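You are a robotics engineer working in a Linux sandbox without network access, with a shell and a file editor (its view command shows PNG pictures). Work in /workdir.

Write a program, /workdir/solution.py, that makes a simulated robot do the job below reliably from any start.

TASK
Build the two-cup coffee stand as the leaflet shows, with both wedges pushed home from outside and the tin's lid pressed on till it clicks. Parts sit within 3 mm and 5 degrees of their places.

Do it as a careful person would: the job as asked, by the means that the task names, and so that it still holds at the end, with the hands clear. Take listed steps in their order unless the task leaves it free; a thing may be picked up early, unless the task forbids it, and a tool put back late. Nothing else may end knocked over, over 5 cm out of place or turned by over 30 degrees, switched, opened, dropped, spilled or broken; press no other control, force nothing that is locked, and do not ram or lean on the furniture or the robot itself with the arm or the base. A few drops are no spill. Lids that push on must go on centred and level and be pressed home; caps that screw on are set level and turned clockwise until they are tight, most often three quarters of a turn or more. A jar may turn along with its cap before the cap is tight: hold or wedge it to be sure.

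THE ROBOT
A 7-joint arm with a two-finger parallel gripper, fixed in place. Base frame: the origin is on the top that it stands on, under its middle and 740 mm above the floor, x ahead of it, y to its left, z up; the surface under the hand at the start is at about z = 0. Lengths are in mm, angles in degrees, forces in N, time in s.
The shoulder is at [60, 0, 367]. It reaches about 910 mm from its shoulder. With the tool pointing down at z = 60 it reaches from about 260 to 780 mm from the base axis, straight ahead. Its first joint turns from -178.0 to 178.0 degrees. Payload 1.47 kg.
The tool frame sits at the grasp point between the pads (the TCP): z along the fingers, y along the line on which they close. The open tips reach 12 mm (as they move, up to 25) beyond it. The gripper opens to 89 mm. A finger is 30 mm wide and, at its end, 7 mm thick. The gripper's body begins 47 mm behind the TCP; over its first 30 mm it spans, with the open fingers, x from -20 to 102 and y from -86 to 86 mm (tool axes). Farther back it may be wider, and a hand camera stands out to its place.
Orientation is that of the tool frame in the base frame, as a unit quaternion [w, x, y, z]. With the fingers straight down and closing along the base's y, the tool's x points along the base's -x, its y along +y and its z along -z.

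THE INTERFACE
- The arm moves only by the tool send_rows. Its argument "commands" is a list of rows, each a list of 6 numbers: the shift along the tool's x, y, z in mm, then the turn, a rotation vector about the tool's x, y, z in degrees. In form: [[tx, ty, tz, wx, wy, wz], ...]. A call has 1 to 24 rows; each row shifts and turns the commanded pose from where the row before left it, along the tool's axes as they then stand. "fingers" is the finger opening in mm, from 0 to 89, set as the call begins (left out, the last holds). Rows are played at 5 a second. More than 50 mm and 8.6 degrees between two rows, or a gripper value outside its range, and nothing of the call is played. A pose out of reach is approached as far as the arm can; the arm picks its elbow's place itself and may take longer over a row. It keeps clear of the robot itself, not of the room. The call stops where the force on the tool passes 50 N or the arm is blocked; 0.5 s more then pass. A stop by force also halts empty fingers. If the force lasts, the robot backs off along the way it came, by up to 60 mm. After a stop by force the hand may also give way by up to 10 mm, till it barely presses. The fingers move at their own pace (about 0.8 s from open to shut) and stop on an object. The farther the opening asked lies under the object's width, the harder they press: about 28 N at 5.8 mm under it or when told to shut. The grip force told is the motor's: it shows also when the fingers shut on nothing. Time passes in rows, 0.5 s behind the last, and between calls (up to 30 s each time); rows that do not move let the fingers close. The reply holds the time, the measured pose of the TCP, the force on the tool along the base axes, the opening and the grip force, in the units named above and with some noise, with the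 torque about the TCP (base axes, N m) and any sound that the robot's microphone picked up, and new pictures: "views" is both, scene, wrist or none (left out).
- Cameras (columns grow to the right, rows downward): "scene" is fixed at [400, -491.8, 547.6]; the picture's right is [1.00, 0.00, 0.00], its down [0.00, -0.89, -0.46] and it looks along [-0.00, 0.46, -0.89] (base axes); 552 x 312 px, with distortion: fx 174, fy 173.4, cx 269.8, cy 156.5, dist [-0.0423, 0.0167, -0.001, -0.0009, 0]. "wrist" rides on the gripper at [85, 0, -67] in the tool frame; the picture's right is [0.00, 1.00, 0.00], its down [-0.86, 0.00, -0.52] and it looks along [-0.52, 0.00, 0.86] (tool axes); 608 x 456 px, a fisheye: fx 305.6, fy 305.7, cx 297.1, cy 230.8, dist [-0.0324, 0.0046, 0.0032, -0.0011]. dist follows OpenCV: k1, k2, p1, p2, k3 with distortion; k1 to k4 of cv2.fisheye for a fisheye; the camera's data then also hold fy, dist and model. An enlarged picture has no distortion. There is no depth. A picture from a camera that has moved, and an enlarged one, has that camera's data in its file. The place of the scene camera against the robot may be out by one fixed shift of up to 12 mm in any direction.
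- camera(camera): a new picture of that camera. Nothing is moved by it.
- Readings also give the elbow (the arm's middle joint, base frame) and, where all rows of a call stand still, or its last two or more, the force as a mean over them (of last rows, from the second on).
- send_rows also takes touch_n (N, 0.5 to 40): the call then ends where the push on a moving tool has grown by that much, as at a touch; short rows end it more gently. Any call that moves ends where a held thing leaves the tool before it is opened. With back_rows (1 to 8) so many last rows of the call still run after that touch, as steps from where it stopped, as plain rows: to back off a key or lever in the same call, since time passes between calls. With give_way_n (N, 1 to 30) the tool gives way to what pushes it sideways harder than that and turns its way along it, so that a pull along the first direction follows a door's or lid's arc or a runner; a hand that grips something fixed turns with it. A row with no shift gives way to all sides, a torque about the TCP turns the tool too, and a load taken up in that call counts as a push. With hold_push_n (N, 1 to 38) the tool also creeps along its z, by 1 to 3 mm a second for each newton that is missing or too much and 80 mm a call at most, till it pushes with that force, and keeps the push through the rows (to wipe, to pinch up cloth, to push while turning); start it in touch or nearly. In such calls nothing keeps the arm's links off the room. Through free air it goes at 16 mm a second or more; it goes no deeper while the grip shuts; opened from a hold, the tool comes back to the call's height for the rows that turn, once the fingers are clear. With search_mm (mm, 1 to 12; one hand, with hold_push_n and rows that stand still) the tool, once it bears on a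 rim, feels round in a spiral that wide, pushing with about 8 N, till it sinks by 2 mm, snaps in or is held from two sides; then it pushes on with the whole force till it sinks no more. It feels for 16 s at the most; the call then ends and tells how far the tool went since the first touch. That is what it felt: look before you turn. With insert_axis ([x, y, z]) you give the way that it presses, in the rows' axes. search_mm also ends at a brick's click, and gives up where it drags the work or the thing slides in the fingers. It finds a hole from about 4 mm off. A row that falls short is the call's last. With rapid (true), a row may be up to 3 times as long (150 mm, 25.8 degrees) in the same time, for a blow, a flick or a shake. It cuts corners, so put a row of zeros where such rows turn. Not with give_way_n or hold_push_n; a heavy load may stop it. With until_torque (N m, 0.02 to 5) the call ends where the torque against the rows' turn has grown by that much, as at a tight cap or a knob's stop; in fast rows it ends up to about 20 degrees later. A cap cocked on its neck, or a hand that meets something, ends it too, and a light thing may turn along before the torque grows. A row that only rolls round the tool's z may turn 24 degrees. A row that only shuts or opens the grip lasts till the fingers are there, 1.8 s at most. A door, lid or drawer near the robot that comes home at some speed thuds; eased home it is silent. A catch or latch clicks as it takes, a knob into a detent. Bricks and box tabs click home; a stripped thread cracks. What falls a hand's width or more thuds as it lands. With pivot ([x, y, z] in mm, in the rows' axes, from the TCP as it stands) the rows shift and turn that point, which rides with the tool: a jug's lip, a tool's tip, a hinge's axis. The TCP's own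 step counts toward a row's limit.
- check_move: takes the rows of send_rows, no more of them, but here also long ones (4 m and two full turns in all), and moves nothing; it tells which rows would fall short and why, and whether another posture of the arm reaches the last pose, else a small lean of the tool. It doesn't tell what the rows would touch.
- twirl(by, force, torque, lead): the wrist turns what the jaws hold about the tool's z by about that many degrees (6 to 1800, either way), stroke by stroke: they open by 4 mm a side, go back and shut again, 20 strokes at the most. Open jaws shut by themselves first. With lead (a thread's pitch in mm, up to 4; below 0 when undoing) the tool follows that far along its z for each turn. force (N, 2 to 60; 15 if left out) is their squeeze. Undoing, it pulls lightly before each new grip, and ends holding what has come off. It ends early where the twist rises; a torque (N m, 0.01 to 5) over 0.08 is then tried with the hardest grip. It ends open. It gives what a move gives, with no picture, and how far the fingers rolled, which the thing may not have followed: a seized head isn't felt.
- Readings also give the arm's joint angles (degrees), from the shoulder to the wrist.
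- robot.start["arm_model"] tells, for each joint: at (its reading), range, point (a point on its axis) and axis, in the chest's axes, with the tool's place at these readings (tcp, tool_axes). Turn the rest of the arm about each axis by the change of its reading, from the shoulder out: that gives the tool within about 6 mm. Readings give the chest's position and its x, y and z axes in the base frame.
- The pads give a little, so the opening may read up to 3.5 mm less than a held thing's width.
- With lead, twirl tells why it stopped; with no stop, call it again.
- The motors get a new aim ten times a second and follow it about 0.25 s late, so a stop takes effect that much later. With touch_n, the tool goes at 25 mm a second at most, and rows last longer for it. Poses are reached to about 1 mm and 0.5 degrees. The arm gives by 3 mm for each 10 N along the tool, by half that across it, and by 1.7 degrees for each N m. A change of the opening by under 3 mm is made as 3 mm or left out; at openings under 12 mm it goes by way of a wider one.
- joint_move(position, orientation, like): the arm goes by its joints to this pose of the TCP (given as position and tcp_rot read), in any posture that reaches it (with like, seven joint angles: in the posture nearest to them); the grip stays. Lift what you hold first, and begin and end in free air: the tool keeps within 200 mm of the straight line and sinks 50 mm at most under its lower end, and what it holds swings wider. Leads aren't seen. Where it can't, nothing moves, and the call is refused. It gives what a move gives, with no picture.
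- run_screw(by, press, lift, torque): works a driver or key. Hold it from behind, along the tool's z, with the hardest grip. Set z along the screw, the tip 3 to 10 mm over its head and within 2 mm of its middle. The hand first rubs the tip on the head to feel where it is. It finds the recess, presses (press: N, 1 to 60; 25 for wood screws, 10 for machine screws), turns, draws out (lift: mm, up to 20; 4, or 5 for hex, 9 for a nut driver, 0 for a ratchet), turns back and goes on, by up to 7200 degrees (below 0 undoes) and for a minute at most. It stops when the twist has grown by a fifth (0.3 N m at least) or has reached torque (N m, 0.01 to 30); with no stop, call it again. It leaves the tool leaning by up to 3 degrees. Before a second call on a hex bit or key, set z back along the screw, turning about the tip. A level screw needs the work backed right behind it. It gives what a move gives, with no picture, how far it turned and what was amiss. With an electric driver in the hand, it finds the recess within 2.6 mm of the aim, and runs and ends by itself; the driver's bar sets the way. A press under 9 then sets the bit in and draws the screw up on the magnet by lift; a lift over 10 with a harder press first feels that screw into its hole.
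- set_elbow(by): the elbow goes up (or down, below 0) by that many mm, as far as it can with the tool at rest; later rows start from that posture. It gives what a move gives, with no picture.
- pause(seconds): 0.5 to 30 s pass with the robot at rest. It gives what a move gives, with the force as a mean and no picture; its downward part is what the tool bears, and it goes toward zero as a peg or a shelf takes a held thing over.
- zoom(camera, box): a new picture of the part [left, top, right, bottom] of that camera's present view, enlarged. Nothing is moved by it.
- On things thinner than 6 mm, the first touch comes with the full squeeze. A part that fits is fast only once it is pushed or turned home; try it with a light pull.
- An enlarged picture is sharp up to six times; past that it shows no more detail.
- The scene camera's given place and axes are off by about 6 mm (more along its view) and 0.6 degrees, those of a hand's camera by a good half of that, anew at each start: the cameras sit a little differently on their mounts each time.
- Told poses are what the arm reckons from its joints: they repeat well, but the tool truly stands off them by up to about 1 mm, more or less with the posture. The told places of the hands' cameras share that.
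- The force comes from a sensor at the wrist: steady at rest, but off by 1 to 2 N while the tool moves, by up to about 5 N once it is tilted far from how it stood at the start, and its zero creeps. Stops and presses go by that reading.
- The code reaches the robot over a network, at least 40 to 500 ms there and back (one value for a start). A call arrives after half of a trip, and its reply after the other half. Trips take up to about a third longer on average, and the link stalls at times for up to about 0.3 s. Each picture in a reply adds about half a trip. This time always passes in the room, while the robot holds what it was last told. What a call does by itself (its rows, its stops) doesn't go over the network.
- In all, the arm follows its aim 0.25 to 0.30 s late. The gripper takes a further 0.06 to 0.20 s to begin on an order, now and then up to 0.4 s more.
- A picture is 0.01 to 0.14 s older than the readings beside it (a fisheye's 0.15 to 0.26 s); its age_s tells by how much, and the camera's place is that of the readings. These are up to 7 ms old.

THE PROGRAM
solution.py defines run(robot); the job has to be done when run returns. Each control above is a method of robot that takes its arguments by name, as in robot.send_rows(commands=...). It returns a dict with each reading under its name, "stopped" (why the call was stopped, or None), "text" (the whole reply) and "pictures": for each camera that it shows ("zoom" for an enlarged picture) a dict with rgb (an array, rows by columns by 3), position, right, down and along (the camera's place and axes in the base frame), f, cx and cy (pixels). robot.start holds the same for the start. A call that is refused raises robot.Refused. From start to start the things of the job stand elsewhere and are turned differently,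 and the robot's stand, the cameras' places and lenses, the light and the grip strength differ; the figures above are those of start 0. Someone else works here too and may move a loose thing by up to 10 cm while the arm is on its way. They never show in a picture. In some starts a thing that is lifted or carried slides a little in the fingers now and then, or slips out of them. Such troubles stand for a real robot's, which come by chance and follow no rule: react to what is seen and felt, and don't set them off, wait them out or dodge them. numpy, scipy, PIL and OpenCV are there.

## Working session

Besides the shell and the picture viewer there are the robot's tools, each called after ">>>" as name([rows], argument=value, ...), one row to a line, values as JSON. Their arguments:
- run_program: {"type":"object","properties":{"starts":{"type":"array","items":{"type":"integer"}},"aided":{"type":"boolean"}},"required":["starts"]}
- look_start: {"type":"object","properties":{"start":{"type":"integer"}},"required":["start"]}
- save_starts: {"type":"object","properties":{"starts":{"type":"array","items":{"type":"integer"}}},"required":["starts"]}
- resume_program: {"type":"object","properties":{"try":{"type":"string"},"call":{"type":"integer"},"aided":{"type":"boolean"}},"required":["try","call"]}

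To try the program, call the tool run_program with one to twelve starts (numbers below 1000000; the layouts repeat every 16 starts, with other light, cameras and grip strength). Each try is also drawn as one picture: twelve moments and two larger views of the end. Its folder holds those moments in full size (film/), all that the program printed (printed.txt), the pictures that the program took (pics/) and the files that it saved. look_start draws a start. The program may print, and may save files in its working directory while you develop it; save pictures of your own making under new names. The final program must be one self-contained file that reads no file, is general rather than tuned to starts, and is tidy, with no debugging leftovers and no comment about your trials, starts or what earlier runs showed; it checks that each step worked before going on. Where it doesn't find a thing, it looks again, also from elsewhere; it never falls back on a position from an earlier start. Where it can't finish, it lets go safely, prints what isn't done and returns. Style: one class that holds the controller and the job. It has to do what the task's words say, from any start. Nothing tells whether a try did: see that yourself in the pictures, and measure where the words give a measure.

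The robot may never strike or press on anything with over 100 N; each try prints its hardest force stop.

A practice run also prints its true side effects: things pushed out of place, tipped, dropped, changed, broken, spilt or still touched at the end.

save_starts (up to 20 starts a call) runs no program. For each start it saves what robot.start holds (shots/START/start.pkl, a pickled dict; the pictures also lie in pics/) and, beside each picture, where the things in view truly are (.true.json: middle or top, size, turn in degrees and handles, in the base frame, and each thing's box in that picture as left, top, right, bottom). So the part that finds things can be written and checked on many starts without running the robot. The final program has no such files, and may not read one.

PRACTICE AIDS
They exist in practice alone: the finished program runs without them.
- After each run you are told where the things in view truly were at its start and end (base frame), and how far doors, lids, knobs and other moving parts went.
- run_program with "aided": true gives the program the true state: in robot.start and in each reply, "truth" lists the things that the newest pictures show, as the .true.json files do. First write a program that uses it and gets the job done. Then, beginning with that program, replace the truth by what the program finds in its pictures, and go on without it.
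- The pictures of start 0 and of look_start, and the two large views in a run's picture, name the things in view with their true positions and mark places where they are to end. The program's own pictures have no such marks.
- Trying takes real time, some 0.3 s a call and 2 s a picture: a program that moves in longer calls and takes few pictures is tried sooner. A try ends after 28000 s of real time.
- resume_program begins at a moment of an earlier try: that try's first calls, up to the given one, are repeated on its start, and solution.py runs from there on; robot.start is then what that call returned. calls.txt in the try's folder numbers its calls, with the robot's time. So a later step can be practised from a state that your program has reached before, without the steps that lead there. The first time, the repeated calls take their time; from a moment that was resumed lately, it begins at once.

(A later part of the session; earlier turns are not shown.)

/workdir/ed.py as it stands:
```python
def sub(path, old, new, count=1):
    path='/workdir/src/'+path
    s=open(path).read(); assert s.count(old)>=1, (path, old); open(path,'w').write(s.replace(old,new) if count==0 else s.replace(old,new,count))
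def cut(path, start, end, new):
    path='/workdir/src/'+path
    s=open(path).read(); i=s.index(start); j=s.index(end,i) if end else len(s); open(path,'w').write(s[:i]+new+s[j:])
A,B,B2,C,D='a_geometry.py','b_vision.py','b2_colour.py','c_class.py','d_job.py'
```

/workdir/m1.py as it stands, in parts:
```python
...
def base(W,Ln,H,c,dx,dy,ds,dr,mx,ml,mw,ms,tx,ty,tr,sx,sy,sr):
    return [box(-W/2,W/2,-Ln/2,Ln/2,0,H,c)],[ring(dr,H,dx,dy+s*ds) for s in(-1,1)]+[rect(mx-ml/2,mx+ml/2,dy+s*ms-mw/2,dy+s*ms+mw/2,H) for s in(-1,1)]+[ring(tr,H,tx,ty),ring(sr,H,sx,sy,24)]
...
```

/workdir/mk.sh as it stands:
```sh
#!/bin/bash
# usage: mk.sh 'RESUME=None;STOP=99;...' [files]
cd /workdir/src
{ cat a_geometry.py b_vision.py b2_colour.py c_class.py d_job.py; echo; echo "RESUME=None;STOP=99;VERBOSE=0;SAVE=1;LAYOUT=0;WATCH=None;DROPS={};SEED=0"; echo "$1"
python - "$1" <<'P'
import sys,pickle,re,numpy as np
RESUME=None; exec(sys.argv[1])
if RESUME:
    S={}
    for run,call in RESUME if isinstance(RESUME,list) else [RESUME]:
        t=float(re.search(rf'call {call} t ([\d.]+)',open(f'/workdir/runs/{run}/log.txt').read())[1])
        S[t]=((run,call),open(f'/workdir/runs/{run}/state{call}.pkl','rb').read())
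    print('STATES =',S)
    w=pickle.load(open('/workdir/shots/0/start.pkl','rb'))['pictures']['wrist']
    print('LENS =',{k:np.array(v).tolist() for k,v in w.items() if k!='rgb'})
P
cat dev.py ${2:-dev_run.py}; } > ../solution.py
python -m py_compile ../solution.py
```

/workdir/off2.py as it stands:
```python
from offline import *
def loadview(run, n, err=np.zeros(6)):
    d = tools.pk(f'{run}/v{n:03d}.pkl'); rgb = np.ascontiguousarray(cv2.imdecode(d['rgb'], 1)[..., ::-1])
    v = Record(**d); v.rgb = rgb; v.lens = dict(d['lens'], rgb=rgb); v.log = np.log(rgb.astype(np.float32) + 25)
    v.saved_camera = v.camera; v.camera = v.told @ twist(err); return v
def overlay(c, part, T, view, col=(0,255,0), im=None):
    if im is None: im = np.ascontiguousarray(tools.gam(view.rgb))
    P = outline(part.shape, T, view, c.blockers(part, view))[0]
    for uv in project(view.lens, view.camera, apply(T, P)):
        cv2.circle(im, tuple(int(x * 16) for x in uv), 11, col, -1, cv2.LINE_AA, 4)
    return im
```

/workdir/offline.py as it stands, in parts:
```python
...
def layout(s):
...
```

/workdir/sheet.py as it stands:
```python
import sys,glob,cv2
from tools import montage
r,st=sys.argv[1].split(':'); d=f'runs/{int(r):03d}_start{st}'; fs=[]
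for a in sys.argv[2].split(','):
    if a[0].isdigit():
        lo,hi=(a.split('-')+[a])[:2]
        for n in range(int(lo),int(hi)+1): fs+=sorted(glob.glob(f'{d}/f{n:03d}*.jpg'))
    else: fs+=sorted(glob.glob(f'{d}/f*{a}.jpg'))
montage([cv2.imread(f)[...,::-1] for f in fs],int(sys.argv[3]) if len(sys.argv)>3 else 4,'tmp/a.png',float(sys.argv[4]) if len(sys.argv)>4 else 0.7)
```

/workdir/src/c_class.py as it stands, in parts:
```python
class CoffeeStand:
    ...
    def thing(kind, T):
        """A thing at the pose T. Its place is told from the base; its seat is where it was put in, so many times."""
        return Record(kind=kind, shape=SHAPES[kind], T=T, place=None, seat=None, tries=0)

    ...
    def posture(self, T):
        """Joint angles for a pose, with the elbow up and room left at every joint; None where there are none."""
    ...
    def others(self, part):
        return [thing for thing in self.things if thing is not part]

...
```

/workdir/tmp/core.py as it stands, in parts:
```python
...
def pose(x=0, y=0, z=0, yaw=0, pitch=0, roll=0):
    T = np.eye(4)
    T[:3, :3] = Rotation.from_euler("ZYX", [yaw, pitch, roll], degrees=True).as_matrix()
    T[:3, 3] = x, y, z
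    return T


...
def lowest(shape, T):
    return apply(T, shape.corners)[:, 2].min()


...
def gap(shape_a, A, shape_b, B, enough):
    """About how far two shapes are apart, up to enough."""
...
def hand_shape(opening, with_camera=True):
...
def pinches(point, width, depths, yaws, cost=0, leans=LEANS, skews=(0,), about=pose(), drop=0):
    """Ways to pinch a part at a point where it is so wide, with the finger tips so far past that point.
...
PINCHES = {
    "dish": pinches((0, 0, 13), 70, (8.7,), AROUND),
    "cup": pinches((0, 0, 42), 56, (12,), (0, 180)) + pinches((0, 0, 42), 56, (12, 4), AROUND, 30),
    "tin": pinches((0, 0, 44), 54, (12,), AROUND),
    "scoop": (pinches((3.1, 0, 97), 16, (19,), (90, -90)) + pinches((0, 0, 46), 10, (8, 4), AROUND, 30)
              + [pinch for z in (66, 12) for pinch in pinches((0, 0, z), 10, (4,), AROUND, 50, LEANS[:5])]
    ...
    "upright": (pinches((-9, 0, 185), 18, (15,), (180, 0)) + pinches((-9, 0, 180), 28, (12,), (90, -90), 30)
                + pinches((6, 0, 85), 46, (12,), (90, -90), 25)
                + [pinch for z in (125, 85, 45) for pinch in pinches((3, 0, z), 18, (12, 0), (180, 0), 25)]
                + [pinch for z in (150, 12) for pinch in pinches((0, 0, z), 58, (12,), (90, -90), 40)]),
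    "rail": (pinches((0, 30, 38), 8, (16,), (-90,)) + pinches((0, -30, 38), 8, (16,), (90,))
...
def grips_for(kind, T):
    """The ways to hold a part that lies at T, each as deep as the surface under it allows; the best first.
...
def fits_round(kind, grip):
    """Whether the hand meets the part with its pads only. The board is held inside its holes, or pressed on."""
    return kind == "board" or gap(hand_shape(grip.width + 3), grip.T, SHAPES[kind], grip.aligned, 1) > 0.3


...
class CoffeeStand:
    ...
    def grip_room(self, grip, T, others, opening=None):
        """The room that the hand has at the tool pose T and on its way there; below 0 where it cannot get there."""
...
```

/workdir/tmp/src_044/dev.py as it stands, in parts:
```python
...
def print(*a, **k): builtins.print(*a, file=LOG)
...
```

>>> resume_program(try="045_start22", call=346, aided=true)

```text
start 22: the program ran to its end; ended at 588 s after 78 calls; force stops 0; side effects: none; picture: runs/047_start22/film.png
truly, at the start (base frame, mm): drip dish middle [288.0, -476.0, 8.0], turned -95.0 degrees; enamel cup middle [179.0, -472.0, 29.0], turned -117.0 degrees; stand upright middle [440.0, 195.0, 116.0], turned -90.0 degrees; locking wedge middle [212.0, -118.0, 12.0], turned -92.0 degrees; brass collar middle [221.0, -719.0, 11.0], turned -117.0 degrees; flannel coffee sock middle [433.0, -542.0, 72.0], turned -90.0 degrees; drip dish middle [266.0, -607.0, 8.0], turned -76.0 degrees; enamel cup middle [163.0, -602.0, 29.0], turned -73.0 degrees; stand upright middle [440.0, 130.0, 116.0], turned -90.0 degrees; locking wedge middle [136.0, -248.0, 12.0], turned 98.0 degrees; brass collar middle [311.0, -712.0, 11.0], turned -81.0 degrees; flannel coffee sock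 middle [433.0, -628.0, 72.0], turned -90.0 degrees; name rail middle [375.0, 95.0, 36.0], turned -90.0 degrees; stand top board middle [217.0, 67.0, 7.0], turned -84.0 degrees; painted crest middle [445.0, 55.0, 42.0], turned -90.0 degrees; wooden coffee scoop middle [448.0, -17.0, 62.0], turned -90.0 degrees
truly, at the end (base frame, mm): drip dish middle [297.0, -170.0, 32.0], turned -65.0 degrees; enamel cup middle [286.0, -170.0, 57.0], turned -90.0 degrees; stand upright middle [440.0, 195.0, 116.0], turned -90.0 degrees; locking wedge middle [280.0, -499.0, 12.0], turned -92.0 degrees; brass collar middle [221.0, -719.0, 11.0], turned -117.0 degrees; flannel coffee sock middle [433.0, -542.0, 72.0], turned -90.0 degrees; drip dish middle [297.0, -260.0, 32.0], turned -69.0 degrees; enamel cup middle [286.0, -261.0, 57.0], turned -91.0 degrees; stand upright middle [233.0, -79.0, 28.0], turned -37.0 degrees; locking wedge middle [136.0, -248.0, 12.0], turned 98.0 degrees; brass collar middle [311.0, -712.0, 11.0], turned -81.0 degrees; flannel coffee sock middle [433.0, -628.0, 72.0], turned -90.0 degrees; name rail middle [375.0, 95.0, 36.0], turned -90.0 degrees; stand top board middle [217.0, 67.0, 7.0], turned -84.0 degrees; painted crest middle [445.0, 55.0, 42.0], turned -90.0 degrees; wooden coffee scoop middle [358.0, -376.0, 66.0], turned -90.0 degrees
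trouble 365 the upright slipped out of the fingers
trouble 385 the hand has no room to take the upright
trouble 396 the hand has no room to take the upright
trouble 407 the hand has no room to take the upright
trouble 416 the hand has no room to take the upright
gave up upright the hand has no room to take the upright
FAILED at 8 425 RuntimeError('the hand has no room to take the upright')
```

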